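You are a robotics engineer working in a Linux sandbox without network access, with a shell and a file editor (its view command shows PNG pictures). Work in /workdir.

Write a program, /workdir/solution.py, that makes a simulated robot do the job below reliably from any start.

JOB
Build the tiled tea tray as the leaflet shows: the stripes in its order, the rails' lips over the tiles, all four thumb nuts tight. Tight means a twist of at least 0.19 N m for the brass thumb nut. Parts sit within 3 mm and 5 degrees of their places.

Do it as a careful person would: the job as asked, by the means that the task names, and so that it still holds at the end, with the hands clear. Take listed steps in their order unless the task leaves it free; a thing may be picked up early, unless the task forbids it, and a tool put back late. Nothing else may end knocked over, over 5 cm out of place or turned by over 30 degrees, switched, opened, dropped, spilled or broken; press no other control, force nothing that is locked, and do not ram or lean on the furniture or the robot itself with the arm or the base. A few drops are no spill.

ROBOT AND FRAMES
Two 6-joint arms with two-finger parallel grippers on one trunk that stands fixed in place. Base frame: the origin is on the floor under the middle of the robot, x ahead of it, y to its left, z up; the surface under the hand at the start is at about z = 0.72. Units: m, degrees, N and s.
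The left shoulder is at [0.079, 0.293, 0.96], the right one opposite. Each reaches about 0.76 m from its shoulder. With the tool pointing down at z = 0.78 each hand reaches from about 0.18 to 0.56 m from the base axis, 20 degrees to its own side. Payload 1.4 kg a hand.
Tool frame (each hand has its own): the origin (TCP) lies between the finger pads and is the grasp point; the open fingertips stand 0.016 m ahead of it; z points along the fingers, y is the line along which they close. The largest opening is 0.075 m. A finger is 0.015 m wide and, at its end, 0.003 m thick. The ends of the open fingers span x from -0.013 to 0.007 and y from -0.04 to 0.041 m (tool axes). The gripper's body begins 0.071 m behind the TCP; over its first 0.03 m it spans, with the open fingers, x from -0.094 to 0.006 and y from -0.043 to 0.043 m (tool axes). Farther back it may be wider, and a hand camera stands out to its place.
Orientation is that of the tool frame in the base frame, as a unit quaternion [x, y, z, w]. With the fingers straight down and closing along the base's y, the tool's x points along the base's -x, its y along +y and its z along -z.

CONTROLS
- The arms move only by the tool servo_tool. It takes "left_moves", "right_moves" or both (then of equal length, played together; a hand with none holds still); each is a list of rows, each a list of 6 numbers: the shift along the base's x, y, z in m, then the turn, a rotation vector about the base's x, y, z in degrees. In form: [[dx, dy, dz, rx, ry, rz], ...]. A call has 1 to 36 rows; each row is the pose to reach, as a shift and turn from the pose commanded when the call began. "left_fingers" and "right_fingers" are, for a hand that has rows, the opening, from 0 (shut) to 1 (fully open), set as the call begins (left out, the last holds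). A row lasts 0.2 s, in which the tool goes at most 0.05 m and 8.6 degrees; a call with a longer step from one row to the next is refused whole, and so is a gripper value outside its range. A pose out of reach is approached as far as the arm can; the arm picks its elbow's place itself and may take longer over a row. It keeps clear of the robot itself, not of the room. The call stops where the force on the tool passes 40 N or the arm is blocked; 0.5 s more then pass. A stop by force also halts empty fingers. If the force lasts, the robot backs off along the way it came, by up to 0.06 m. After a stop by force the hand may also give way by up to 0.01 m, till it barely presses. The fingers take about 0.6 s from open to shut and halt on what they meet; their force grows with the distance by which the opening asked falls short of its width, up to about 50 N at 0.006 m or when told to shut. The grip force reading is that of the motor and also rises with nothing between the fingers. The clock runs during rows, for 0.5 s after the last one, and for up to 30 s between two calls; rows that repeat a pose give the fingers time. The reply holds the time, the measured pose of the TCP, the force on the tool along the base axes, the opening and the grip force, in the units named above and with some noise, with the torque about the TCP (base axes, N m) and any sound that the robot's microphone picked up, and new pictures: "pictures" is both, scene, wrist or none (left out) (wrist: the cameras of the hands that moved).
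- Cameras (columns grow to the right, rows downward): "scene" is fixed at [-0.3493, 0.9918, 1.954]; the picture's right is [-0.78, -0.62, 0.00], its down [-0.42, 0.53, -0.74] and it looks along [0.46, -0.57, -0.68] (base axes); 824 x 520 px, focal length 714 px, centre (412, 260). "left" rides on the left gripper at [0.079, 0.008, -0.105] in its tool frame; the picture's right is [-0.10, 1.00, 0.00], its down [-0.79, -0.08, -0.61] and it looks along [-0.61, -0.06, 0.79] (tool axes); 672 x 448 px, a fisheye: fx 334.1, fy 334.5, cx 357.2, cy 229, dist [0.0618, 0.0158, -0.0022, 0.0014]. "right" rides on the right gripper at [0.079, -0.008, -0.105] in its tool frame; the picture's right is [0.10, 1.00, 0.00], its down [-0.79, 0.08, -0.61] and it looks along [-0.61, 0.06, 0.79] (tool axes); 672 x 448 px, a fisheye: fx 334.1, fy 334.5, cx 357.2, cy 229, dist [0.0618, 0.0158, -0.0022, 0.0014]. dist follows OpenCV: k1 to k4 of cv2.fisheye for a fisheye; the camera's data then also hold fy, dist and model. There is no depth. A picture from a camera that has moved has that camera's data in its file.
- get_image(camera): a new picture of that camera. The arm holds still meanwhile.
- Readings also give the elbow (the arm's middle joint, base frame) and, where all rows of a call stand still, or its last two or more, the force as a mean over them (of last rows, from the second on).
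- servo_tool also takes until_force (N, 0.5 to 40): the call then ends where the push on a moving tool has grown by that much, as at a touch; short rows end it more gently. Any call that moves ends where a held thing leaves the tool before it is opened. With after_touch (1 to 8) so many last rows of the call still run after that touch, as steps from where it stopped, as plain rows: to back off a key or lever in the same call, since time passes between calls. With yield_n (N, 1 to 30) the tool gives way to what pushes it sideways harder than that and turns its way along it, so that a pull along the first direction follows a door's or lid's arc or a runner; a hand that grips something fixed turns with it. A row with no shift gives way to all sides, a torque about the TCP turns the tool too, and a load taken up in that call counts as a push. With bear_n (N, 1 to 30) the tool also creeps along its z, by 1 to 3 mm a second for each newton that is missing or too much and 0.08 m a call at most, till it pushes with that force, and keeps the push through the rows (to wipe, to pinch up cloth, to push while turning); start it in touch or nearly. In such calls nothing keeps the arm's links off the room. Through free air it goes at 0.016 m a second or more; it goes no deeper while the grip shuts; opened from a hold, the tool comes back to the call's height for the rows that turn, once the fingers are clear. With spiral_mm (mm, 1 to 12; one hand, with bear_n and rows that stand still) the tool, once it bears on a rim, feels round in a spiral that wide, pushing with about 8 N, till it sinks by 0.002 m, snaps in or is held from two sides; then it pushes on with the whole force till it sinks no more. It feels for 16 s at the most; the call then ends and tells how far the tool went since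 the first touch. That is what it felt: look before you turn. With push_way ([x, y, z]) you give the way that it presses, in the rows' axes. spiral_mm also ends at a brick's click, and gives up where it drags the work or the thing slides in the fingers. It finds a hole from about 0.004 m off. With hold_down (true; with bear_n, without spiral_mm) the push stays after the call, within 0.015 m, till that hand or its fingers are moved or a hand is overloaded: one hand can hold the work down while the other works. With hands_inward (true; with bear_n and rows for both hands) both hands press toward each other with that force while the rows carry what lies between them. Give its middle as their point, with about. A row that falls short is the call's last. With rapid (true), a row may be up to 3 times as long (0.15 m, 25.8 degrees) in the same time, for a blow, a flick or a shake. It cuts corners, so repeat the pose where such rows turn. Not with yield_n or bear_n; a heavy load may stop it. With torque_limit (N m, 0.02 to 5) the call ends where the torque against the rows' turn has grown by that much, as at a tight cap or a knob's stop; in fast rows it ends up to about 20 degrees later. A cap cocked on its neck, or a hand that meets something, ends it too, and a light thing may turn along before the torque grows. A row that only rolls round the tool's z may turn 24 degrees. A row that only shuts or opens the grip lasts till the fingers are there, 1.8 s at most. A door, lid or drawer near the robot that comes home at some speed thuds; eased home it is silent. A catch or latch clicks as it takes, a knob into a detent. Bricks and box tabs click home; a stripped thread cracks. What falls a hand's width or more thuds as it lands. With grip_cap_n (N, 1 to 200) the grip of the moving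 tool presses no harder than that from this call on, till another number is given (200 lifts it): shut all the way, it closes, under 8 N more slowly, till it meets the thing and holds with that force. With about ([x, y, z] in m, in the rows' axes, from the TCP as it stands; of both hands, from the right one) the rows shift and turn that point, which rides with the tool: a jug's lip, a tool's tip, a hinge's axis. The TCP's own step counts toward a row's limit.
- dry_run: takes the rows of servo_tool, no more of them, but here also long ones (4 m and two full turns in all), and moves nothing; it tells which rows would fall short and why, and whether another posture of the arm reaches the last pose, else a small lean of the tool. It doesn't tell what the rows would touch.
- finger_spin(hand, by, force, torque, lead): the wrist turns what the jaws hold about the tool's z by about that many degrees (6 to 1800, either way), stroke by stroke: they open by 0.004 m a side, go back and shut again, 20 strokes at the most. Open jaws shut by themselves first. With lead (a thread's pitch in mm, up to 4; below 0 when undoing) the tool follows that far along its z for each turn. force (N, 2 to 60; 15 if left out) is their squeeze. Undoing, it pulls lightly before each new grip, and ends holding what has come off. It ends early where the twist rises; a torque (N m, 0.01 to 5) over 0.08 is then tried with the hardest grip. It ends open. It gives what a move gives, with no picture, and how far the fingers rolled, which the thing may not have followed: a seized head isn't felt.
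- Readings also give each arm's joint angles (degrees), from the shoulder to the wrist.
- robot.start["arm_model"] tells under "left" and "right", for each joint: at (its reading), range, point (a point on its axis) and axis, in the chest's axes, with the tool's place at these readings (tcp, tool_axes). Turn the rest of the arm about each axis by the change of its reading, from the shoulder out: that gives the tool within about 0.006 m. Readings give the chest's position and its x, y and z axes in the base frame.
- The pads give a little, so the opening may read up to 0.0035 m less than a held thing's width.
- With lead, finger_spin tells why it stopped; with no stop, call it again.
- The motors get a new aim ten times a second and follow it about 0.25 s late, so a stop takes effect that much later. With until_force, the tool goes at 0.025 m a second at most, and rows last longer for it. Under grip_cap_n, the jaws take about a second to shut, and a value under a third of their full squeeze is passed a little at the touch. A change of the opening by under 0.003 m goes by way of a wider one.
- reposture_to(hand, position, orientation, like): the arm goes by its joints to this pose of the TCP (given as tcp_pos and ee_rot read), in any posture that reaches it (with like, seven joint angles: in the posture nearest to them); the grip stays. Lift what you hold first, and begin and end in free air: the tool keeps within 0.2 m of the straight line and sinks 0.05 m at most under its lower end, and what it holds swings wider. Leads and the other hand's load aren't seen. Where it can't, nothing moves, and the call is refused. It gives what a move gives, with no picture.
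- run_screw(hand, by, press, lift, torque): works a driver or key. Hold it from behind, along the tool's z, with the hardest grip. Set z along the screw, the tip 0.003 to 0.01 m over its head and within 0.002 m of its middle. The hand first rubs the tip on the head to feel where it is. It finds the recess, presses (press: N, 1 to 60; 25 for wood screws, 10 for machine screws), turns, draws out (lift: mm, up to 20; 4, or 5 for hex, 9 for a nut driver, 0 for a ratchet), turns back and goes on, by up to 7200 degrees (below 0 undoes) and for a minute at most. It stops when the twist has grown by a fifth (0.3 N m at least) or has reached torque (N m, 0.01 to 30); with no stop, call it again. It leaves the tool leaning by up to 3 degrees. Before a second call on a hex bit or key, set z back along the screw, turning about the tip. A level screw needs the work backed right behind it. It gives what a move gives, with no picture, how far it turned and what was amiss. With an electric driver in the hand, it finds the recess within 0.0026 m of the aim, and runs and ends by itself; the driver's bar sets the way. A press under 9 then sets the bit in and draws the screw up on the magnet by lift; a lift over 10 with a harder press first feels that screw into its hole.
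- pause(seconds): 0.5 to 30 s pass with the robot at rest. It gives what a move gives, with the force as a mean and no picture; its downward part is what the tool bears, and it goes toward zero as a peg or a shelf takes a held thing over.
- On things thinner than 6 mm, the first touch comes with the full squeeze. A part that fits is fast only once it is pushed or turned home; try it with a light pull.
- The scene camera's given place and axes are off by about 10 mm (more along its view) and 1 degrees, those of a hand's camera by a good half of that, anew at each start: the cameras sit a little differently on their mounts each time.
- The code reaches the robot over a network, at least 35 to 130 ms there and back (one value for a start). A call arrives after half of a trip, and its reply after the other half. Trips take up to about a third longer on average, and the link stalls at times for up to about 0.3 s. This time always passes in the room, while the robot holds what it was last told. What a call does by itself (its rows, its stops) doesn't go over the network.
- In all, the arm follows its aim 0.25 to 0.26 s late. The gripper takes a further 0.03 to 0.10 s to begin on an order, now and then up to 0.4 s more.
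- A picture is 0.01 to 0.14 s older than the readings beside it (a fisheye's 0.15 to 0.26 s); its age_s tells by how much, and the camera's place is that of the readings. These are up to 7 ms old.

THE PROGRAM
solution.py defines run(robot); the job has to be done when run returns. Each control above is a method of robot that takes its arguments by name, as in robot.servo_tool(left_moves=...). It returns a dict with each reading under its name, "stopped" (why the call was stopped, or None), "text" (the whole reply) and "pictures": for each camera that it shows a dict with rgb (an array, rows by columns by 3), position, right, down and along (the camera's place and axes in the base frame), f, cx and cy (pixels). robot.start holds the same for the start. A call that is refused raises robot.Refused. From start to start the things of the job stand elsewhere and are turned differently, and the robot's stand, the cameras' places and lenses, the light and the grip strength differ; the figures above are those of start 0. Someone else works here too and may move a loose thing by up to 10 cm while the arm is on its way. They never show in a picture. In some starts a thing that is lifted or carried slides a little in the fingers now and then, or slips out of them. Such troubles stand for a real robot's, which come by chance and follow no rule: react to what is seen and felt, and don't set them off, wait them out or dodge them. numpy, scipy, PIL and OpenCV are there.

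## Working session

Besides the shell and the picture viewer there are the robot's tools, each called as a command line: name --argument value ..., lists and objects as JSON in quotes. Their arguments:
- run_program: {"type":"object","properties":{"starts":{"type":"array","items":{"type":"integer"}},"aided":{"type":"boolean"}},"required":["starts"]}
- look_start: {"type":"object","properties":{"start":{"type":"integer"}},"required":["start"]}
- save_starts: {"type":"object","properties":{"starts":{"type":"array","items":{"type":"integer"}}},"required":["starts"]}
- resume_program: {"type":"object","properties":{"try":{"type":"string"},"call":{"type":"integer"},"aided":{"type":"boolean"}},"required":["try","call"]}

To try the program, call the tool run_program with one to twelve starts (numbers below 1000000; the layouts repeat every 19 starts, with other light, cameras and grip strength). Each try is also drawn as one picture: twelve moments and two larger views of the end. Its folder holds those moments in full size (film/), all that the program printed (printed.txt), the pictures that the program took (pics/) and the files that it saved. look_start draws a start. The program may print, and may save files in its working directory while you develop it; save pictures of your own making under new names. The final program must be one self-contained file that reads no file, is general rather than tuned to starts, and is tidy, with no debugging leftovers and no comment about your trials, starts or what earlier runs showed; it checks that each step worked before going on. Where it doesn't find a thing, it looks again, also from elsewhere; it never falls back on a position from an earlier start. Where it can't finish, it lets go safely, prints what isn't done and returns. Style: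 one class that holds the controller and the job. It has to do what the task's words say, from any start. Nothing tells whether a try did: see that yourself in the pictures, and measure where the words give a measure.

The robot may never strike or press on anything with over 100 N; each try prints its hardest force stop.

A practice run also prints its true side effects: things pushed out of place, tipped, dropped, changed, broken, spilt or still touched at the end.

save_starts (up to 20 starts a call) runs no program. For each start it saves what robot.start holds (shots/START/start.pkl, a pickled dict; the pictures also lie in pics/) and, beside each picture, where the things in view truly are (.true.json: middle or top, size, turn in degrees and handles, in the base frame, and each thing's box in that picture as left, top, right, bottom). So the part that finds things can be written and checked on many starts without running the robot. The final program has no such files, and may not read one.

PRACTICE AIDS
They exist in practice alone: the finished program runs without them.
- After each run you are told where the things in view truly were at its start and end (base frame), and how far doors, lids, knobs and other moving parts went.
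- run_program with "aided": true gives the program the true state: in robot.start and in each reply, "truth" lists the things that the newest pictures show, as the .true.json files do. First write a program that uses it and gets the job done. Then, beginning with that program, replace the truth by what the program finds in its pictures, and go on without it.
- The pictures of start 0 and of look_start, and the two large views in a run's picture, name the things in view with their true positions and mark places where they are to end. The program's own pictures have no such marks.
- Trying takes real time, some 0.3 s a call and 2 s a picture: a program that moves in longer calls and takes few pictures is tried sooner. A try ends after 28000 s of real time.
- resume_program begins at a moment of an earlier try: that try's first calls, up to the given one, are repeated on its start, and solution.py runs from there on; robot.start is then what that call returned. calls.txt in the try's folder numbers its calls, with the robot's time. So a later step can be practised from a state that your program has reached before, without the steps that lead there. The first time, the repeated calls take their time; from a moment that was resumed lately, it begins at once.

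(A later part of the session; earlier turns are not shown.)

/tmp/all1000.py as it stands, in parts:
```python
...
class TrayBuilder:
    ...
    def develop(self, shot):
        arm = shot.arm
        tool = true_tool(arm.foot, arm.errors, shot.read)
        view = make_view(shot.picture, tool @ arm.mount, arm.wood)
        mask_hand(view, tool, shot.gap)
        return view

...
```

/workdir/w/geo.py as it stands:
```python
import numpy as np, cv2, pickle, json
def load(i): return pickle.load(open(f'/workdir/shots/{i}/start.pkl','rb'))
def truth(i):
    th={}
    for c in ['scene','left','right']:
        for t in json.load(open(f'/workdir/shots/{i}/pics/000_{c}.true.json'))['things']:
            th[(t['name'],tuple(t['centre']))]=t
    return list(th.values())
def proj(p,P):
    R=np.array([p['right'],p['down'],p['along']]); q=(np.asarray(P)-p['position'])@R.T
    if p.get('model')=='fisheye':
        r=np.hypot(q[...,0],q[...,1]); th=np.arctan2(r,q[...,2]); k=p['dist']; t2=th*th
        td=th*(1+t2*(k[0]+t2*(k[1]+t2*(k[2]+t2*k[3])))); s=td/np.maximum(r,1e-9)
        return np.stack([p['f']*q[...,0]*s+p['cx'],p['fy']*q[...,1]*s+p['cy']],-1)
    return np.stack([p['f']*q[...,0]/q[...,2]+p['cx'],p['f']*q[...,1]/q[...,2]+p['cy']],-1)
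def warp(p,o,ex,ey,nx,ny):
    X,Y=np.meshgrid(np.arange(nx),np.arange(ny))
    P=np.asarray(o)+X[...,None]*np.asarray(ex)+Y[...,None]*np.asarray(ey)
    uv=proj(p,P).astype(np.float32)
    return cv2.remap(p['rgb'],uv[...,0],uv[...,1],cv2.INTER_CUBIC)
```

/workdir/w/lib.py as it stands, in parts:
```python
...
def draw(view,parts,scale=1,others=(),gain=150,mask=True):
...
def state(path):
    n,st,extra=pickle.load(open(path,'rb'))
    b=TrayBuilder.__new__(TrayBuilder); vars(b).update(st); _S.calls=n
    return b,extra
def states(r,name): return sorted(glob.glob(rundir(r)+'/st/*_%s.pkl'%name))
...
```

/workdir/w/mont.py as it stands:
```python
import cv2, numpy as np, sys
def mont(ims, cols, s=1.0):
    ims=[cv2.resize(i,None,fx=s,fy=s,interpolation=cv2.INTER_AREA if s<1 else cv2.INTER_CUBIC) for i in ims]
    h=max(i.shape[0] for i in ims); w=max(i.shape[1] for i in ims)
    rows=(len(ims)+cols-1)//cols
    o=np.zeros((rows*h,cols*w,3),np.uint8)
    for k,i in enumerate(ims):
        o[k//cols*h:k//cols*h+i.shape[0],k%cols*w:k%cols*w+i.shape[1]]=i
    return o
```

```bash
cd /workdir && cat src/z_dev.py build.py w/lib.py w/v.py w/mock.py w/x5.py
```

```text
# ---- development harness
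import pickle as _pk, time as _tm, os as _os, traceback as _tb
np.set_printoptions(suppress=True, precision=1, linewidth=200)
_S = Record(calls=0, t=0.0, log=None, live=False, truth=None, wall=_tm.time())
RESUME = None
MAIN = None


def _fmt(a):
    if isinstance(a, (float, np.floating)): return '%.2f' % a
    if isinstance(a, np.ndarray) and a.dtype.kind == 'f': return '[' + ' '.join('%.1f' % v for v in a.ravel()) + ']'
    return str(a)


def dbg(*a):
    line = '%4d %6.1f ' % (_S.calls, _S.t) + ' '.join(_fmt(x) for x in a)
    if _S.live: _S.log.write(line + '\n'); _S.log.flush()
    elif _S.log: print(line)


def mmdeg(step): return np.asarray(step) / np.repeat([MM, DEG], 3)
def name_of(p): return p.kind + '-' + p.colour if getattr(p, 'colour', None) else p.kind
def where(p): return np.r_[p[:3, 3] * 1000, yaw_of(p) / DEG]


def dbg_servo(self, arm, reply):
    dbg('   .', arm.side[0], where(arm.read @ DOWN), 'lag', mmdeg(difference(arm.read, arm.command)), 'F', arm.force, 'gap %.1f' % (arm.gap * 1000),
        reply['stopped'] or '', 'OOR' if 'out of reach' in reply['text'] else '', 'PIC' if reply.get('pictures') else '',
        [l for l in reply['text'].split('\n') if 'sound' in l.lower() or 'hear' in l.lower()] or '')


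def dbg_plan(part, plan):
    g = plan.grip @ DOWN
    dbg('PLAN', name_of(part), where(part.pose), plan.arm.side, 'cost', plan.cost, 'off', plan.grip[0, 3] / MM, 'rot', cv2.Rodrigues(g[:3, :3])[0].ravel() / DEG,
        'spot', None if plan.spot is None else where(plan.spot))


def dbg_look(self, arm, view, old, focus, near):
    tool = self.tool(arm); raw = true_tool(arm.foot, arm.errors, arm.read)
    sup = support([view], self.board, [t for t in near if t is not self.board])
    msg = ['look', mmdeg(difference(tool, old)), 'fix', mmdeg(difference(tool, raw))[:3], 'board', ' '.join('%d:%.2f/%d' % (g, a, n) for g, (a, n) in sup.items())]
    if focus: msg += ['focus', focus.merit, where(focus.pose), 'tilt', np.arccos(min(focus.pose[2, 2], 1)) / DEG]
    if arm.held:
        g = inverse(arm.grip)
        msg += ['held', arm.held.merit, g[:3, 3] / MM, cv2.Rodrigues((g @ about(2, np.pi * (g[0, 0] > 0)) @ DOWN)[:3, :3])[0].ravel() / DEG]
    dbg(*msg)
    if _S.live:
        with open('looks.pkl', 'ab') as f:
            _pk.dump((_S.calls, arm.side, view.pose, arm.wood, tool, arm.gap, [(t.kind, t.colour, t.pose) for t in self.things()]), f)


def dbg_fit(m): dbg('fit rms', len(m), np.sqrt((mmdeg(m) ** 2).mean(0)) * 10, '(x0.1)')


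def dbg_save(self, name, *extra):
    if _S.live:
        _os.makedirs('st', exist_ok=True)
        state = {k: v for k, v in vars(self).items() if k != 'robot'}
        _pk.dump((_S.calls, state, extra), open('st/%04d_%s.pkl' % (_S.calls, name), 'wb'))


class _Spy:
    def __init__(self, robot):
        self.r, self.start, self.Refused = robot, robot.start, robot.Refused
        self.f = open('replies.pkl', 'wb')
        self.keep('start', {}, robot.start)

    def keep(self, name, k, r):
        slim = dict(r)
        slim['pictures'] = {c: dict(p, rgb=cv2.imencode('.png', np.asarray(p['rgb']), [cv2.IMWRITE_PNG_COMPRESSION, 1])[1]) for c, p in (r.get('pictures') or {}).items()}
        _pk.dump((_S.calls, name, k, slim), self.f); self.f.flush()
        _S.t = r.get('t', _S.t)
        if r.get('truth'): _S.truth = r['truth']

    def __getattr__(self, name):
        def call(**k):
            r = getattr(self.r, name)(**k)
            _S.calls += 1
            self.keep(name, k, r)
            return r
        return call


def run(robot):
    _S.live, _S.log, _S.wall = True, open('log.txt', 'w'), _tm.time()
    cv2.setNumThreads(1)
    if RESUME:
        _S.calls, state, _ = _pk.load(open(RESUME, 'rb'))
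        b = TrayBuilder.__new__(TrayBuilder)
        vars(b).update(state)
        b.robot = _Spy(robot)
    else:
        b = TrayBuilder(_Spy(robot))
    try:
        (MAIN or TrayBuilder.build)(b)
    except Exception:
        dbg(_tb.format_exc()); print(_tb.format_exc()[-600:])
    dbg_save(b, 'end')
    print('calls', _S.calls, 't', _S.t, 'wall', round(_tm.time() - _S.wall), 'cpu', round(_tm.process_time()))
import sys,glob,re
final='--final' in sys.argv
s=''.join(open(f).read() for f in sorted(glob.glob('/workdir/src/[a-y]_*.py')))
if final:
    s=''.join(l for l in s.splitlines(True) if not l.rstrip().endswith('#dbg'))
    assert 'dbg' not in s
else:
    s+=open('/workdir/src/z_dev.py').read()
    for a in sys.argv[1:]:
        if a.endswith('.py'): s+='\n'+open(a).read()
        else: s+='\n'+a+'\n'
compile(s,'solution.py','exec')
open('/workdir/solution.py','w').write(s); print(len(s.splitlines()),'lines')
import sys,glob,pickle,json,time,os
sys.path.insert(0,'/workdir/w')
_src=''.join(open(_f).read() for _f in sorted(glob.glob('/workdir/src/[a-z]_*.py'))); open('/tmp/all%d.py'%os.getuid(),'w').write(_src)
exec(compile(_src,'/tmp/all%d.py'%os.getuid(),'exec'))
from mont import mont
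from geo import load, truth
np.set_printoptions(suppress=True,precision=2,linewidth=190)
def show_rgb(view,gain=150):
    return (255*np.clip(balanced(view,view.image)[...,::-1]*np.array([.72,1,1.18])*gain/255,0,1)**.75).astype(np.uint8)
def draw(view,parts,scale=1,others=(),gain=150,mask=True):
    im=show_rgb(view,gain)
    if mask:
        cs,_=cv2.findContours(view.clear,cv2.RETR_LIST,cv2.CHAIN_APPROX_NONE); cv2.drawContours(im,cs,-1,(255,120,0),1)
    im=cv2.resize(im,None,fx=scale,fy=scale,interpolation=cv2.INTER_CUBIC)
    for p in parts:
        e=measure(view,p,[q for q in (*parts,*others) if q is not p],3)
        if e is None: continue
        w,_=agreement(e,1.3)
        for u,k in zip(project(view,e.points),w):
            cv2.circle(im,tuple(np.round(((u+.5)*scale-.5)*16).astype(int).tolist()),int(14+5*scale),(0,255,0) if k>.35 else (0,0,255),-1,cv2.LINE_AA,4)
    return im
def plan_rgb(plan,gain=150):
    c=plan.colour; g=c[...,0]; b=(c[...,2]+g)  # log channels
    M=np.array([[0, 1, 0], [1, -1.7, 0.7], [0, -1, 1]])
    rgb=np.exp(c@np.linalg.inv(M).T)*plan.seen[...,None]
    return np.ascontiguousarray((255*np.clip(rgb[...,::-1]*np.array([.72,1,1.18])*gain/255,0,1)**.75).astype(np.uint8).transpose(1,0,2)[::-1])
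def tpose(t):
    "true pose of a truth entry as a part"
    n=t['name']; c=t['centre']; a=t['yaw']*DEG; z=t['foot_top_z'][0]
    if 'board' in n: return make_part('board',pose=flat_pose(c[0],c[1],z,a))
    if 'tile' in n: return make_part('tile',n.split()[1],flat_pose(c[0],c[1],c[2]-.005,a+np.pi/2))
    if 'rail' in n: return make_part('rail',pose=flat_pose(c[0],c[1],z,a)@rigid((0,-.0025,0)))
    if 'bar' in n: return make_part('bar',pose=flat_pose(c[0],c[1],z,a+np.pi/2))
def rundir(r): return r if '/' in r else '/workdir/runs/'+r
def replies(r,want=None):
    "call number -> (name, args, reply); pictures decoded only for the wanted calls"
    out={}; f=open(rundir(r)+'/replies.pkl','rb')
    while True:
        try: n,name,k,rep=pickle.load(f)
        except (EOFError,pickle.UnpicklingError): break
        if want is not None and n not in want: rep['pictures']={}
        for p in rep['pictures'].values(): p['rgb']=cv2.imdecode(p['rgb'],1)
        out[n]=(name,k,rep)
    return out
def state(path):
    n,st,extra=pickle.load(open(path,'rb'))
    b=TrayBuilder.__new__(TrayBuilder); vars(b).update(st); _S.calls=n
    return b,extra
def states(r,name): return sorted(glob.glob(rundir(r)+'/st/*_%s.pkl'%name))
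S=_S
"python w/v.py run call[:x0,y0,w,h] ... [-s scale] [-n]  -> w/a.png"
from lib import *
def looks(run):
    out={}; f=open(rundir(run)+'/looks.pkl','rb')
    while True:
        try: r=pickle.load(f); out[r[0]]=r
        except EOFError: return out
def look_view(run,n,R=None,L=None):
    R=R or replies(run,[n]); L=L or looks(run)
    _,side,pose,wood,tool,gap,things=L[n]
    view=make_view(R[n][2]['pictures'][side],pose,wood); mask_hand(view,tool,gap)
    return view,[make_part(k,c,p) for k,c,p in things],tool
if __name__=='__main__':
    a=sys.argv[1:]; scale=1.4; plain='-n' in a; cols=2
    if plain: a.remove('-n')
    if '-s' in a: i=a.index('-s'); scale=float(a[i+1]); del a[i:i+2]
    if '-c' in a: i=a.index('-c'); cols=int(a[i+1]); del a[i:i+2]
    ims=[]; run=None
    for c in a:
        if 'start' in c: run=c; continue
        n=int(c.split(':')[0]); R=replies(run,[n]); L=looks(run) if os.path.exists(rundir(run)+'/looks.pkl') else {}
        if n in L:
            view,parts,tool=look_view(run,n,R,L); im=draw(view,[] if plain else parts,scale,mask=False,gain=120)
        else: im=cv2.resize(list(R[n][2]['pictures'].values())[0]['rgb'][...,::-1],None,fx=scale,fy=scale,interpolation=cv2.INTER_CUBIC)
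        if ':' in c:
            x,y,w,h=[int(int(v)*scale) for v in c.split(':')[1].split(',')]; im=im[y:y+h,x:x+w]
        im=np.ascontiguousarray(im); cv2.putText(im,str(n),(5,20),0,.7,(255,0,255),2); ims.append(im)
    cv2.imwrite('w/a.png',mont(ims,min(cols,len(ims))))
"kinematic stand-in: checks control flow and planning only.  python w/mock.py world.pkl [first step]"
from lib import *
import lib
G=vars(lib)
class Mock:
    class Refused(Exception): pass
    def __init__(s,b): s.b=b; s.cmd={k:a.command for k,a in b.arms.items()}; s.gap={k:a.gap for k,a in b.arms.items()}; s.t=0; s.n=0; s.pics=0
    def reply(s,text='',pic=None):
        r=dict(stopped=None,text=text,t=s.t,pictures={})
        for k,P in s.cmd.items():
            v=cv2.Rodrigues(P[:3,:3])[0].ravel(); a=norm(v)
            r[k+'_tcp_pos']=P[:3,3]; r[k+'_ee_rot']=np.r_[unit(v)*np.sin(a/2),np.cos(a/2)]; r[k+'_finger_gap']=s.gap[k]; r[k+'_force']=[0,0,0]; r[k+'_moment']=[0,0,0]; r[k+'_finger_force']=0
            if pic: r['pictures'][k]=dict(rgb=np.full((448,672,3),128,np.uint8),f=334.,fy=334.,cx=336,cy=224,dist=[.06,.015,0,0])
        s.n+=1; s.pics+=bool(pic); S.calls=s.n; S.t=s.t
        return r
    def servo_tool(s,**k):
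        for side in SIDES:
            rows=k.get(side+'_moves')
            if rows is None: continue
            assert 0<len(rows)<=36
            P0=prev=s.cmd[side]
            for row in rows:
                P=nudged(P0,np.array(row)*np.repeat([1,DEG],3)); d=difference(P,prev); prev=P
                if norm(d[:3])>.05 or norm(d[3:])>8.6*DEG: raise s.Refused('step %s'%mmdeg(d))
                arm=s.b.arms[side]
                if joint_room(backward(inverse(arm.foot)@P))<-8.1*DEG: print('OOR row')
            s.cmd[side]=P; s.t+=.2*len(rows)+.6
            if side+'_fingers' in k:
                g=k[side+'_fingers']*.075; tool=true_tool(arm.foot,arm.errors,P); tip=apply(arm.fix@tool,(0,0,TIP-.002))
                for p in s.b.parts:
                    q=apply(inverse(p.pose),tip)
                    if abs(q[0])<p.size[0]/2 and abs(q[1])<.006 and 0<q[2]<p.size[2] and s.gap[side]>grip_width(p)-.002: g=max(g,grip_width(p)-.0007)
                s.gap[side]=g
        return s.reply(pic=k.get('pictures'))
    def finger_spin(s,**k): return s.reply('the twist rose')
def fit_loose(views,part,*a,**k): return .8
def polish(views,parts,free,*a,**k): return np.eye(sum(f.shape[1] for _,f,_ in free))
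G.update(clearness=lambda *a:.8,fit_loose=fit_loose,polish=polish,shift_to_edges=lambda *a,**k:None,measure=lambda *a:None,dbg_look=lambda *a:None,dbg_servo=lambda *a:None,mask_hand=lambda *a:None,mask_part=lambda *a:None)
def world(path):
    st=pickle.load(open(path,'rb')); st=st[1] if isinstance(st,tuple) else st
    b=TrayBuilder.__new__(TrayBuilder); vars(b).update(st); b.lost=None
    for i,p in enumerate(b.parts):
        b.parts[i]=make_part(p.kind,p.colour,p.pose); b.parts[i].fitted=p.fitted
    b.board=make_part('board',pose=b.board.pose); b.robot=Mock(b); return b
if __name__=='__main__':
    S.log=True
    b=world(sys.argv[1]); t=time.time()
    try: b.carry_on(eval(sys.argv[2]) if len(sys.argv)>2 else range(21))
    finally: print('calls',b.robot.n,'pics',b.robot.pics,'sim',b.robot.t,'cpu',time.time()-t)
def MAIN(b):
    arm = b.arms['right']; nut = arm.held
    centre = nut.pose[:3, 3].copy()
    azimuth = np.arctan2(*(centre - arm.foot[:3, 3])[1::-1])
    def poses(tilt, z, yaws):
        out = []
        for yaw in yaws:
            p = tool_pose((0, 0, 0), azimuth + yaw * DEG, tilt * DEG)
            p[:3, 3] = np.r_[centre[:2], z + 0.004 + 0.003 * np.sin(tilt * DEG)] - TIP * p[:3, 2]
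            out.append(p)
        return np.array(out)
    def play(ps, gap, wait=2, picture=False, **k):
        cmds = [arm.command] * wait + [b.reading_for(arm, p) for p in ps]
        steps = [difference(c, arm.command) for c in cmds + cmds[-1:]]
        r = b.robot.servo_tool(right_moves=[(s / np.repeat([1, DEG], 3)).tolist() for s in steps], right_fingers=gap / 0.075, rapid=True,
                               **(dict(pictures='wrist') if picture else {}), **k)
        b.take_readings(arm, r)
        arm.command = arm.read if r['stopped'] else cmds[-1]
        dbg_servo(b, arm, r)
        dbg('      M', np.array(r['right_moment']) * 100, 'grip', r['right_finger_force'], 'tool', where(b.tool(arm) @ DOWN))
        return r
    arm.held = None
    z = centre[2]
    now = wrap(yaw_of(b.tool(arm) @ DOWN) - azimuth) / DEG
    dbg('start', centre * 1000, now)
    play(poses(0, z - 0.002, np.linspace(now, -85, 6)[1:]), 0.022)
    for tilt in (0, 8, 15):
        dbg('clear', tilt, ''.join('01'[int(c)] for c in hand_clear(poses(tilt, z - 0.006, np.arange(-100, 101, 10)), 0.033, b.others(nut))))
    tilt = 0
    for k in range(26):
        r = play(poses(tilt, z, np.linspace(wrap(yaw_of(arm.command @ DOWN) - azimuth) / DEG, 85, 10)[1:]), 0.033, picture=True)
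        nut.pose = flat_pose(*centre[:2], z, 0)
        view = b.view_of(arm, r)
        shift_to_edges([view], nut, [], freedom_of(2, 2, 1, 0, 0, 0), 12)
        polish([view], [nut], [(nut, freedom_of(2, 2, 2, 0, 0, 0), nut.pose[:3, 3].copy())])
        dbg('NUT', k, nut.pose[:3, 3] * 1000, clearness([view], nut, []))
        r = play(poses(tilt, z - 0.0015 * (k < 3), np.linspace(85, -85, 10)[1:]), 0.0225, wait=3, torque_limit=0.12)
        if r['stopped'] and k > 4:
            break
        z = max(z - 0.0004, TABLE + 0.039)
    for limit in (0.1, 0.2, 0.3, 0.5, 0.8):
        play(poses(tilt, z, np.linspace(wrap(yaw_of(arm.command @ DOWN) - azimuth) / DEG, 60, 10)[1:]), 0.033, picture=True)
        r = play(poses(tilt, z, np.linspace(60, -40, 26)[1:]), 0.0, wait=4, torque_limit=limit)
        dbg('LIMIT', limit, [l for l in r['text'].split('\n') if not l.startswith(('left', 'right_', 'chest'))])
```

View /workdir/start0/pics/000_scene.png

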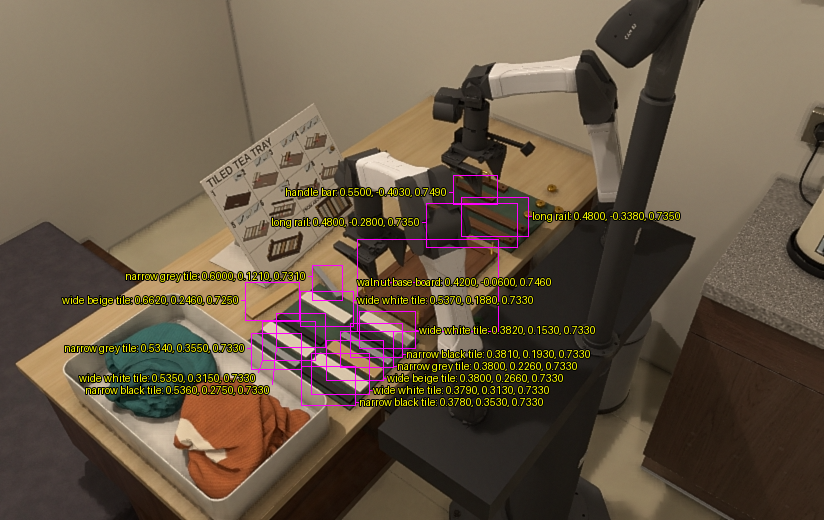

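```bash
cd /workdir && ls runs | tr '\n' ' '; echo; nproc; free -g | head -2; sed -n 60,110p runs/009_start45/log.txt | cut -c1-210
```

```text
002_start7 003_start0 004_start0 004_start13 004_start6 004_start7 005_start19 005_start20 005_start24 005_start31 005_start34 005_start36 006_start13 006_start18 006_start7 007_start18 007_start6 008_start18 008_start4 008_start6 008_start7 009_start40 009_start41 009_start42 009_start45 009_start46 009_start47 009_start48 009_start49 009_start51 009_start54 010_start48 011_start45 
2
               total        used        free      shared  buff/cache   available
Mem:               3           0           3           0           0           3
  26  101.8 PLAN tile-white [443.9 365.9 728.0 -0.7] left cost 0.04 off -20.00 rot [0.0 0.0 0.0] spot None
  27  134.8    . l [419.0 371.9 771.9 0.5] lag [0.4 -1.8 -1.2 0.1 -0.1 0.0] F [0.0 0.2 1.4] gap 41.1   PIC 
  27  134.8 look [1.6 0.0 0.3 -0.2 0.5 -0.2] fix [1.6 0.0 0.3] board 0:0.87/31 1:0.86/23 4:0.68/1 focus 0.89 [443.6 366.0 728.0 -0.7] tilt 0.00
  28  136.8    . l [417.8 372.6 746.5 0.5] lag [1.0 -1.2 -0.3 0.1 -0.2 -0.1] F [0.4 -0.9 1.5] gap 41.1    
  29  137.9    . l [417.2 374.6 746.0 0.6] lag [1.4 -0.4 -1.0 -0.0 -0.0 -0.0] F [-2.2 -1.9 0.8] gap 41.1    
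  30  138.9    . l [416.2 374.3 746.8 0.5] lag [0.9 0.2 -1.0 -0.1 0.1 -0.1] F [2.5 0.5 -1.2] gap 41.1    
  31  140.4    . l [416.2 374.1 746.9 0.5] lag [0.9 -0.0 -0.9 -0.1 0.3 -0.1] F [0.8 0.3 0.9] gap 29.1    
  31  140.4 gripped tile-white gap 29.10 of 30.00
  32  141.7    . l [415.0 374.5 760.8 0.6] lag [-1.2 0.4 -1.1 0.0 -0.1 0.1] F [0.7 0.2 -3.3] gap 29.1    
  33  145.3    . l [438.8 133.5 771.9 0.5] lag [-1.9 0.3 1.5 0.2 -0.2 -0.2] F [-0.6 -0.9 0.5] gap 29.1   PIC 
  33  145.3 look [1.7 -0.1 -0.3 -0.1 -0.3 0.0] fix [1.7 -0.1 -0.3] board 0:0.73/52 1:0.74/24 2:0.89/16 3:0.90/10 held 0.78 [-20.8 0.2 20.6] [0.0 0.2 0.0]
  34  147.2    . l [438.0 133.2 757.6 0.5] lag [-0.6 -0.2 0.5 0.1 -0.4 -0.2] F [-1.2 1.4 0.8] gap 29.1   PIC 
  34  147.2 look [-0.3 -0.1 -0.0 0.0 0.0 -0.0] fix [1.5 -0.2 -0.4] board 0:0.70/47 1:0.71/22 2:0.93/16 3:0.92/10 held 0.88 [-20.8 0.2 20.5] [0.0 0.2 0.0]
  34  147.2 line_up [-0.7 -0.4 0.7 0.1 -0.4 -0.2]
  35  148.4    . l [439.5 134.3 757.4 0.9] lag [0.0 0.6 0.9 0.1 -0.2 0.1] F [0.0 0.3 -0.9] gap 29.1   PIC 
  35  148.4 look [-0.5 -1.9 -0.2 0.1 -0.0 -0.4] fix [1.0 -2.1 -0.6] board 0:0.71/47 1:0.72/22 2:0.91/16 3:0.91/10 held 0.88 [-20.8 0.2 20.5] [0.0 0.3 0.0]
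  35  148.4 line_up [0.1 -1.1 0.2 0.1 0.0 -0.1]
  36  149.6    . l [439.5 135.4 756.5 1.0] lag [0.1 0.6 0.1 0.2 -0.1 0.1] F [-5.1 1.1 -0.1] gap 29.1   PIC 
  36  149.6 look [-0.2 0.1 0.3 0.0 -0.0 0.0] fix [0.8 -2.0 -0.2] board 0:0.70/47 1:0.72/20 2:0.90/16 3:0.91/10 held 0.88 [-20.8 0.2 20.5] [0.0 0.4 0.0]
  36  149.6 line_up [-0.1 0.1 -0.5 0.2 0.1 0.1]
  37  150.9    . l [439.7 135.3 756.6 1.0] lag [0.3 0.5 0.2 0.2 -0.2 0.1] F [-0.4 -0.1 0.2] gap 36.0    
  38  152.6    . l [438.3 136.3 781.4 1.2] lag [-1.7 0.8 -1.2 0.1 0.2 0.1] F [0.9 0.3 -1.1] gap 36.0   PIC 
  38  152.6 look [0.5 0.4 -1.0 -0.2 0.1 0.0] fix [1.1 -1.7 -1.3] board 0:0.75/58 1:0.74/24 2:0.86/16 3:0.90/10 focus 0.86 [461.3 122.5 730.0 -0.6] tilt 0.00
  38  152.6 TILE 0 drop 7.40 merit 0.86 [-0.3 -0.2 0.0 0.0 0.0 -0.1]
  38  152.6 PLAN tile-grey [442.5 278.3 728.0 -0.6] left cost 0.05 off -20.00 rot [0.0 0.0 0.0] spot None
  39  155.9    . l [419.2 290.2 774.3 0.6] lag [0.5 3.3 1.0 0.2 0.1 0.0] F [2.5 -0.5 -0.4] gap 27.2   PIC 
  39  155.9 look [2.2 -0.7 1.2 0.0 0.8 0.2] fix [2.2 -0.7 1.2] board 0:0.77/48 1:0.82/20 2:0.31/2 3:0.52/5 4:0.32/7 focus 0.84 [442.6 278.2 728.0 -0.5] tilt 0.00
  40  157.8    . l [417.5 290.3 747.1 0.3] lag [0.7 2.8 1.1 -0.0 0.0 -0.1] F [-0.5 -1.1 1.8] gap 27.2    
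  41  158.9    . l [416.4 286.3 745.2 0.3] lag [0.3 1.7 0.4 -0.1 0.1 -0.1] F [-0.5 -0.5 0.8] gap 27.2    
  42  160.0    . l [416.5 287.2 745.5 0.3] lag [0.0 1.5 -0.1 -0.1 0.1 -0.2] F [0.6 0.1 0.7] gap 27.2    
  43  161.4    . l [416.5 287.2 745.5 0.3] lag [0.0 1.5 -0.1 0.0 0.1 -0.2] F [0.5 0.2 -0.8] gap 14.9    
  43  161.4 gripped tile-grey gap 14.90 of 16.00
  44  162.7    . l [416.5 288.3 760.7 0.5] lag [0.1 1.1 0.2 0.0 -0.1 0.1] F [5.0 -0.2 -3.3] gap 14.9    
  45  166.2    . l [440.3 107.4 768.9 0.3] lag [-1.1 -0.8 -1.1 0.1 -0.4 -0.3] F [-0.2 0.5 0.1] gap 14.9   PIC 
  45  166.2 look [0.6 -1.6 -0.5 0.0 -0.3 -0.3] fix [0.6 -1.6 -0.5] board 0:0.68/52 1:0.77/34 2:0.84/16 3:0.92/10 4:0.55/7 held 0.76 [-21.2 0.3 20.6] [-0.0 0.1 -0.0]
  46  167.8    . l [437.6 109.3 756.3 0.6] lag [-2.2 -0.6 -1.1 0.4 0.0 -0.3] F [0.5 -0.3 1.0] gap 14.9   PIC 
  46  167.8 look [0.1 -0.2 -0.1 0.0 0.0 0.1] fix [0.7 -1.8 -0.5] board 0:0.71/51 1:0.78/30 2:0.86/16 3:0.91/10 4:0.39/7 held 0.85 [-21.1 0.2 20.4] [-0.0 0.0 -0.1]
  46  167.8 line_up [-2.2 -2.7 -1.0 0.4 0.1 -0.2]
  47  169.1    . l [440.9 110.5 756.7 1.1] lag [-1.0 -2.2 -1.7 0.2 -0.1 0.1] F [-1.8 1.0 -0.8] gap 14.9   PIC 
  47  169.1 look [-0.2 -0.3 -0.2 0.0 -0.0 -0.1] fix [0.5 -2.1 -0.7] board 0:0.67/49 1:0.77/30 2:0.87/16 3:0.92/10 4:0.52/7 held 0.85 [-21.1 0.2 20.4] [-0.0 -0.1 -0.0]
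  47  169.1 line_up [1.0 -1.8 -0.6 -0.1 -0.0 0.3]
  48  170.3    . l [440.8 111.6 756.7 0.8] lag [-0.1 -3.0 -2.4 -0.3 -0.2 0.1] F [4.3 -3.1 -1.9] gap 14.9   PIC 
  48  170.3 look [0.2 -0.8 0.2 -0.0 -0.0 0.0] fix [0.7 -2.9 -0.5] board 0:0.67/49 1:0.76/30 2:0.88/16 3:0.92/10 4:0.49/7 held 0.86 [-21.1 0.2 20.4] [-0.0 -0.2 -0.0]
  48  170.3 line_up [1.1 -1.8 -0.4 -0.6 -0.1 -0.1]
  49  171.6    . l [440.5 113.6 758.5 0.9] lag [0.7 -2.6 -1.0 -0.4 0.1 0.1] F [2.9 -0.9 -0.4] gap 14.9   PIC 
  49  171.6 look [0.1 0.3 -0.2 -0.2 -0.1 -0.0] fix [0.8 -2.6 -0.7] board 0:0.68/50 1:0.76/30 2:0.86/16 3:0.91/10 4:0.50/7 held 0.80 [-21.1 0.3 20.6] [-0.0 -0.1 -0.1]
  49  171.6 line_up [0.9 0.6 0.9 -0.3 0.2 0.1]
  50  172.8    . l [439.6 112.9 756.9 0.7] lag [0.7 -2.6 -1.7 -0.7 -0.1 -0.0] F [4.0 -2.1 -0.8] gap 14.9   PIC 
  50  172.8 look [0.3 0.8 0.1 -0.0 0.2 0.2] fix [1.1 -1.8 -0.7] board 0:0.69/50 1:0.77/30 2:0.89/16 3:0.92/10 4:0.42/7 held 0.85 [-21.1 0.3 20.6] [-0.0 0.0 -0.1]
  50  172.8 line_up [0.4 0.7 -0.5 -0.4 -0.2 0.1]
  51  174.6    . l [439.7 112.4 756.7 0.7] lag [0.8 -3.1 -1.9 -1.1 -0.1 -0.0] F [-0.6 0.5 -0.1] gap 22.0    
```

```bash
cd /workdir && for d in runs/009_start*; do echo "== $d"; grep -E "THREAD|TROUBLE|NUT|SPIN" $d/log.txt | cut -c1-130 | head -14; done 2>/dev/null | head -120; grep -h "TILE" runs/009_start*/log.txt | awk '{print $6}' | sort -n | awk '{a[NR]=$1} END {print "drop n",NR,a[1],a[int(NR*.1)],a[int(NR*.5)],a[int(NR*.9)],a[NR]}'
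```

```text
== runs/009_start40
  99  248.4 TROUBLE 6 the tile is not where it was
 141  359.4 TROUBLE 8 the left hand was stopped
 143  362.6 TROUBLE 8 the tile is not where it was
 204  497.7 TROUBLE 13 the rail is not where it was
 211  528.9 TROUBLE 13 the rail is not where it was
 219  576.1 TROUBLE 13 the rail is not where it was
== runs/009_start41
  37  147.7 THREAD 2.00 [-0.2 -0.0 3.2 0.2 -0.6 0.1] ends [1.6 4.7]
  38  149.5 THREAD 6.00 [-0.2 0.0 6.3 -0.1 -0.2 0.2] ends [5.7 6.8]
  43  157.1 THREAD 2.00 [-0.1 0.8 0.5 0.1 0.0 -0.2] ends [0.6 0.4]
  44  158.9 THREAD 6.00 [-0.1 0.7 1.1 0.1 0.1 -0.1] ends [1.4 0.8]
  45  161.2 THREAD down [-0.4 -0.9 0.6 0.6 -0.3 0.1]
  46  163.4 THREAD down [-0.8 -2.5 -0.5 0.5 0.0 0.0]
  49  167.5 THREAD end 0.62 [-0.3 -1.4 0.0 0.0 0.0 -0.0]
  59  188.7 THREAD 2.00 [0.4 -0.3 1.1 0.1 -0.5 -0.0] ends [-0.2 2.5]
  60  190.5 THREAD 6.00 [-1.0 -0.1 -3.4 0.2 0.2 -0.1] ends [-2.9 -3.9]
  61  192.7 THREAD down [-1.3 -0.3 -0.7 0.2 0.5 -0.2]
  62  195.0 THREAD down [-0.9 0.1 -0.3 -0.1 0.7 -0.2]
  65  199.3 THREAD end 0.66 [1.0 0.7 0.0 0.0 0.0 -0.0]
  85  249.7 THREAD 2.00 [0.4 -0.3 0.6 0.1 0.0 0.1] ends [0.6 0.5]
  86  251.6 THREAD 6.00 [0.3 0.0 3.1 0.1 0.4 0.1] ends [3.6 2.5]
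== runs/009_start42
  39  151.2 TROUBLE 1 the left hand was stopped
 159  387.7 TROUBLE 11 the tile is out of reach
 160  400.6 TROUBLE 11 the tile is out of reach
 161  410.7 TROUBLE 11 the tile is out of reach
 162  421.9 TROUBLE 11 the tile is out of reach
== runs/009_start45
 226  541.1 THREAD 2.00 [-0.9 0.3 0.6 -0.1 0.2 -0.1] ends [1.0 0.2]
 227  543.2 THREAD 6.00 [-0.2 -0.0 -0.7 -0.1 0.0 -0.1] ends [-0.7 -0.7]
 228  545.7 THREAD down [0.6 -0.1 -0.2 -0.0 0.1 -0.1]
 229  548.1 THREAD down [0.8 0.3 0.9 0.1 0.0 0.0]
 232  552.6 THREAD end 0.77 [1.0 -0.1 0.0 0.0 0.0 0.1]
 245  581.3 TROUBLE 14 the right hand was stopped
 259  615.8 TROUBLE 14 the right hand was stopped
 275  653.2 THREAD 2.00 [1.4 0.7 -1.4 0.0 -0.2 0.2] ends [-1.9 -0.9]
 276  655.3 THREAD 6.00 [0.4 0.5 1.1 0.1 0.0 0.2] ends [1.2 0.9]
 277  657.8 THREAD down [0.2 0.8 -0.2 -0.2 -0.1 -0.0]
 278  660.4 THREAD down [-3.0 0.2 2.2 -0.1 0.3 -0.2]
 281  665.1 THREAD end 0.64 [0.5 -0.2 0.0 0.0 0.0 -0.1]
== runs/009_start46
  34  149.0 THREAD 2.00 [-0.3 -2.1 2.0 0.1 -0.2 0.0] ends [1.6 2.5]
  35  150.8 THREAD 6.00 [0.0 -3.0 2.2 -0.2 0.9 0.1] ends [4.5 -0.2]
  43  161.3 THREAD 2.00 [0.3 1.1 -0.5 0.3 -0.3 -0.1] ends [-1.3 0.3]
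  44  163.0 THREAD 6.00 [0.2 0.6 0.5 0.5 -0.4 -0.3] ends [-0.4 1.4]
  45  165.2 THREAD down [0.2 -1.7 -0.7 0.7 -0.3 -0.3]
  46  167.3 THREAD down [0.8 -2.9 1.1 0.5 -1.1 -0.1]
  49  171.6 THREAD end 0.63 [-0.1 1.7 0.0 0.0 0.0 0.2]
  49  171.6 TROUBLE 14 the rail is out of reach
  50  180.0 TROUBLE 14 the rail is out of reach
  51  188.2 TROUBLE 14 the rail is out of reach
  52  196.8 TROUBLE 14 the rail is out of reach
== runs/009_start47
 212  494.2 TROUBLE 11 the left hand was stopped
 275  657.0 THREAD 2.00 [1.6 6.4 2.3 1.2 1.0 2.3] ends [4.9 -0.3]
 276  659.1 THREAD 6.00 [3.1 8.5 1.7 0.7 1.5 3.2] ends [5.6 -2.2]
 284  674.1 THREAD 2.00 [5.4 7.2 1.7 0.9 0.4 1.8] ends [2.9 0.6]
 285  676.6 THREAD 6.00 [7.0 7.4 4.6 0.5 0.3 2.2] ends [5.4 3.8]
 293  694.6 THREAD 2.00 [-9.4 3.7 41.3 -0.7 -25.2 -4.7] ends [-23.9 106.4]
 295  708.5 THREAD 6.00 [-2.3 -4.6 -11.9 -1.2 9.0 -1.2] ends [12.0 -35.7]
 303  723.4 THREAD 2.00 [-1.2 -2.5 -0.3 0.0 0.1 -0.1] ends [-0.0 -0.7]
 304  725.4 THREAD 6.00 [-1.0 -2.0 0.3 0.1 -0.0 -0.2] ends [0.3 0.3]
 305  727.9 THREAD down [-1.6 -2.5 -1.2 -0.2 0.5 -0.3]
 306  730.3 THREAD down [2.2 -2.6 1.8 -0.1 -0.8 0.1]
 309  734.6 THREAD end 0.03 [3.7 -1.7 38.9 0.3 -0.0 0.4]
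 319  758.7 THREAD 2.00 [0.8 1.3 0.7 0.2 -0.3 -0.0] ends [-0.2 1.5]
 320  760.8 THREAD 6.00 [0.6 2.4 0.5 0.2 0.5 0.1] ends [1.9 -1.0]
== runs/009_start48
  39  156.6 THREAD 2.00 [-0.4 -0.4 3.0 0.1 0.1 -0.1] ends [3.3 2.7]
  40  158.4 THREAD 6.00 [-0.5 -1.3 5.8 -0.2 0.3 -0.1] ends [6.5 5.0]
  46  167.3 THREAD 2.00 [-0.0 -0.2 0.3 -0.3 -0.3 -0.2] ends [-0.6 1.1]
  47  169.1 THREAD 6.00 [0.1 -0.6 1.9 -0.1 -1.2 -0.2] ends [-1.4 5.1]
  50  174.1 THREAD 2.00 [0.2 3.0 1.1 0.1 0.4 0.2] ends [2.1 0.2]
  51  175.9 THREAD 6.00 [0.3 2.1 0.8 0.2 0.1 0.2] ends [1.1 0.6]
  52  178.1 THREAD down [0.6 0.7 0.4 0.3 0.2 0.3]
  53  180.3 THREAD down [-0.8 -0.1 0.4 0.1 -0.0 0.0]
  56  184.6 THREAD end 0.55 [-0.7 0.8 0.0 0.0 0.0 -0.2]
  68  208.3 THREAD 2.00 [0.5 0.2 -0.5 0.2 0.1 -0.1] ends [-0.1 -0.8]
  69  210.1 THREAD 6.00 [0.3 0.2 -0.1 0.2 0.2 -0.0] ends [0.4 -0.6]
  70  212.4 THREAD down [-0.5 1.9 -1.9 0.4 -0.0 -0.3]
  71  214.7 THREAD down [-0.8 2.1 -0.9 0.4 -0.3 -0.2]
  74  219.4 THREAD end 0.56 [-1.2 0.7 0.0 0.0 0.0 -0.0]
== runs/009_start49
  28  128.5 TROUBLE 13 the rail is not where it was
== runs/009_start51
 139  340.1 TROUBLE 8 the tile is not where it was
 143  353.6 TROUBLE 8 the tile is not where it was
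 163  394.9 TROUBLE 9 the tile is not where it was
 167  407.9 TROUBLE 9 the tile is not where it was
 171  421.0 TROUBLE 9 the tile is not where it was
 187  458.2 TROUBLE 10 the tile is not where it was
 191  471.4 TROUBLE 10 the tile is not where it was
 231  564.3 TROUBLE 13 the rail is not where it was
 256  627.4 THREAD 2.00 [-0.7 -0.7 1.5 -0.3 -0.9 0.1] ends [-0.9 4.0]
 257  629.4 THREAD 6.00 [-2.2 -0.7 -1.5 -0.3 1.0 -0.2] ends [1.0 -4.1]
 258  632.0 THREAD down [-0.2 -1.1 1.0 0.0 0.6 -0.3]
 259  634.4 THREAD down [-1.4 -1.8 2.2 0.5 -0.6 0.1]
 262  638.8 THREAD end 0.68 [-1.0 -1.2 1.5 0.3 0.5 0.2]
 264  648.1 TROUBLE 14 the rail is not where it was
== runs/009_start54
  42  158.0 THREAD 2.00 [1.3 -0.5 4.8 -0.1 -0.4 0.2] ends [3.8 5.8]
  43  159.7 THREAD 6.00 [0.8 -0.4 8.7 -0.1 -0.0 0.4] ends [8.6 8.7]
  50  169.1 THREAD 2.00 [-0.4 0.4 6.0 0.1 -0.1 0.4] ends [5.7 6.2]
  51  170.9 THREAD 6.00 [-0.5 0.3 9.5 -0.0 0.1 0.4] ends [9.7 9.3]
  59  181.9 THREAD 2.00 [-0.9 -0.3 6.0 -0.8 0.2 0.2] ends [6.6 5.4]
  60  183.6 THREAD 6.00 [-0.6 -2.2 7.8 -0.3 1.3 0.1] ends [11.1 4.4]
  68  194.2 THREAD 2.00 [-1.4 -0.7 5.0 -0.1 0.6 -0.0] ends [6.7 3.4]
  69  195.9 THREAD 6.00 [-1.2 -2.4 8.3 -0.0 0.5 -0.1] ends [9.8 6.9]
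  73  201.8 THREAD 2.00 [1.2 -0.2 6.2 -0.4 0.2 -0.1] ends [6.7 5.8]
  74  203.7 THREAD 6.00 [1.3 -0.5 10.2 -0.2 0.3 -0.2] ends [11.0 9.5]
  82  214.5 THREAD 2.00 [-0.3 -0.8 6.0 -0.1 0.0 -0.2] ends [6.1 5.9]
  83  216.2 THREAD 6.00 [-0.9 -1.3 10.0 -0.1 0.1 -0.2] ends [10.2 9.8]
  84  218.2 TROUBLE 13 the rail does not go over its studs
drop n 59 4.16 5.56 7.07 7.94 9.48
```

```bash
cd /workdir && cat w/s5.py; ls runs/009_start45/st | tr '\n' ' '
```

```text
from lib import *
ims=[]; out={}
for a in sys.argv[1:]:
    s=int(a.split('start')[-1]) if 'start' in a else int(a)
    b,(sight,shots)=state(states(a if 'start' in a else '005_start%d'%s,'shots')[0])
    for arm in b.arms.values(): arm.errors=np.r_[arm.errors,0,0][:22]
    b.board=make_part('board',pose=b.board.pose); b.clutter=[]
    t0=time.time(); o=b.board.pose@rigid((0,.11,0))
    views,plan=b.take_stock(sight,shots); parts=b.parts; out[s]=b
    T=[tpose(t) for t in truth(s%19)]; tb=[t for t in T if t.kind=='board'][0]
    M=b.board.pose@inverse(tb.pose); back=o@rigid((0,-.11,0))@inverse(b.board.pose)
    print('==',s,len(parts),b.missing(),'time %.1f'%(time.time()-t0),mmdeg(difference(tb.pose,b.board.pose)))
    im=cv2.resize(plan_rgb(plan),None,fx=1.4,fy=1.4)
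    inv=inverse(o)@back
    def px(P): q=apply(inv,P); return np.c_[(q[:,0]+.64)/.002+.5,(.31-q[:,1])/.002-.5]*1.4
    for p in parts:
        t=min(T,key=lambda t:norm((M@t.pose)[:3,3]-p.pose[:3,3])); d=mmdeg(difference(M@t.pose,p.pose))
        ok=name_of(t)==name_of(p) and norm(d[:2])<5
        if not ok and p.kind not in('nut','bar') or p.merit<.55 or p.pose[2,2]<.999 or ok and abs(d[2])>1: print('  ',name_of(p),'%.2f'%p.merit,d[:3] if ok else where(p.pose),'tilt %.1f'%(np.arccos(p.pose[2,2])/DEG))
        cv2.polylines(im,[px(apply(p.pose,np.c_[rectangle(*p.size[:2]/2),np.zeros(4)])).round().astype(np.int32)],True,(0,255,0) if ok else (255,0,255),1)
    for m in b.mats+b.clutter:
      for lo,hi in m.boxes: cv2.polylines(im,[px(apply(m.pose,np.array([(lo[0],lo[1],0),(hi[0],lo[1],0),(hi[0],hi[1],0),(lo[0],hi[1],0)]))).round().astype(np.int32)],True,(255,255,0),1)
    ims.append(im)
    pickle.dump(vars(b),open('w/world%d.pkl'%(s%19),'wb'))
cv2.imwrite('w/a.png',mont(ims,2))
0026_shots.pkl 0026_step0.pkl 0038_step1.pkl 0052_step2.pkl 0063_step3.pkl 0079_step4.pkl 0095_step5.pkl 0108_step6.pkl 0123_step7.pkl 0137_step8.pkl 0149_step9.pkl 0174_step10.pkl 0186_step11.pkl 0202_step12.pkl 0207_inspect.pkl 0207_step13.pkl 0224_over_rail.pkl 0232_step14.pkl 0241_over_rail.pkl 0255_over_rail.pkl 0272_over_rail.pkl 0281_end.pkl 
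```

```bash
cd /workdir && cat > w/s6.py <<'E'
from lib import *
b,(sight,shots)=state(states('009_start54','shots')[0])
ims=[draw(b.develop(s),[b.board],0.6,gain=130) for s in shots]
cv2.imwrite('w/a.png',mont(ims,4))
E
python w/s6.py
```

```text
(no output)
```

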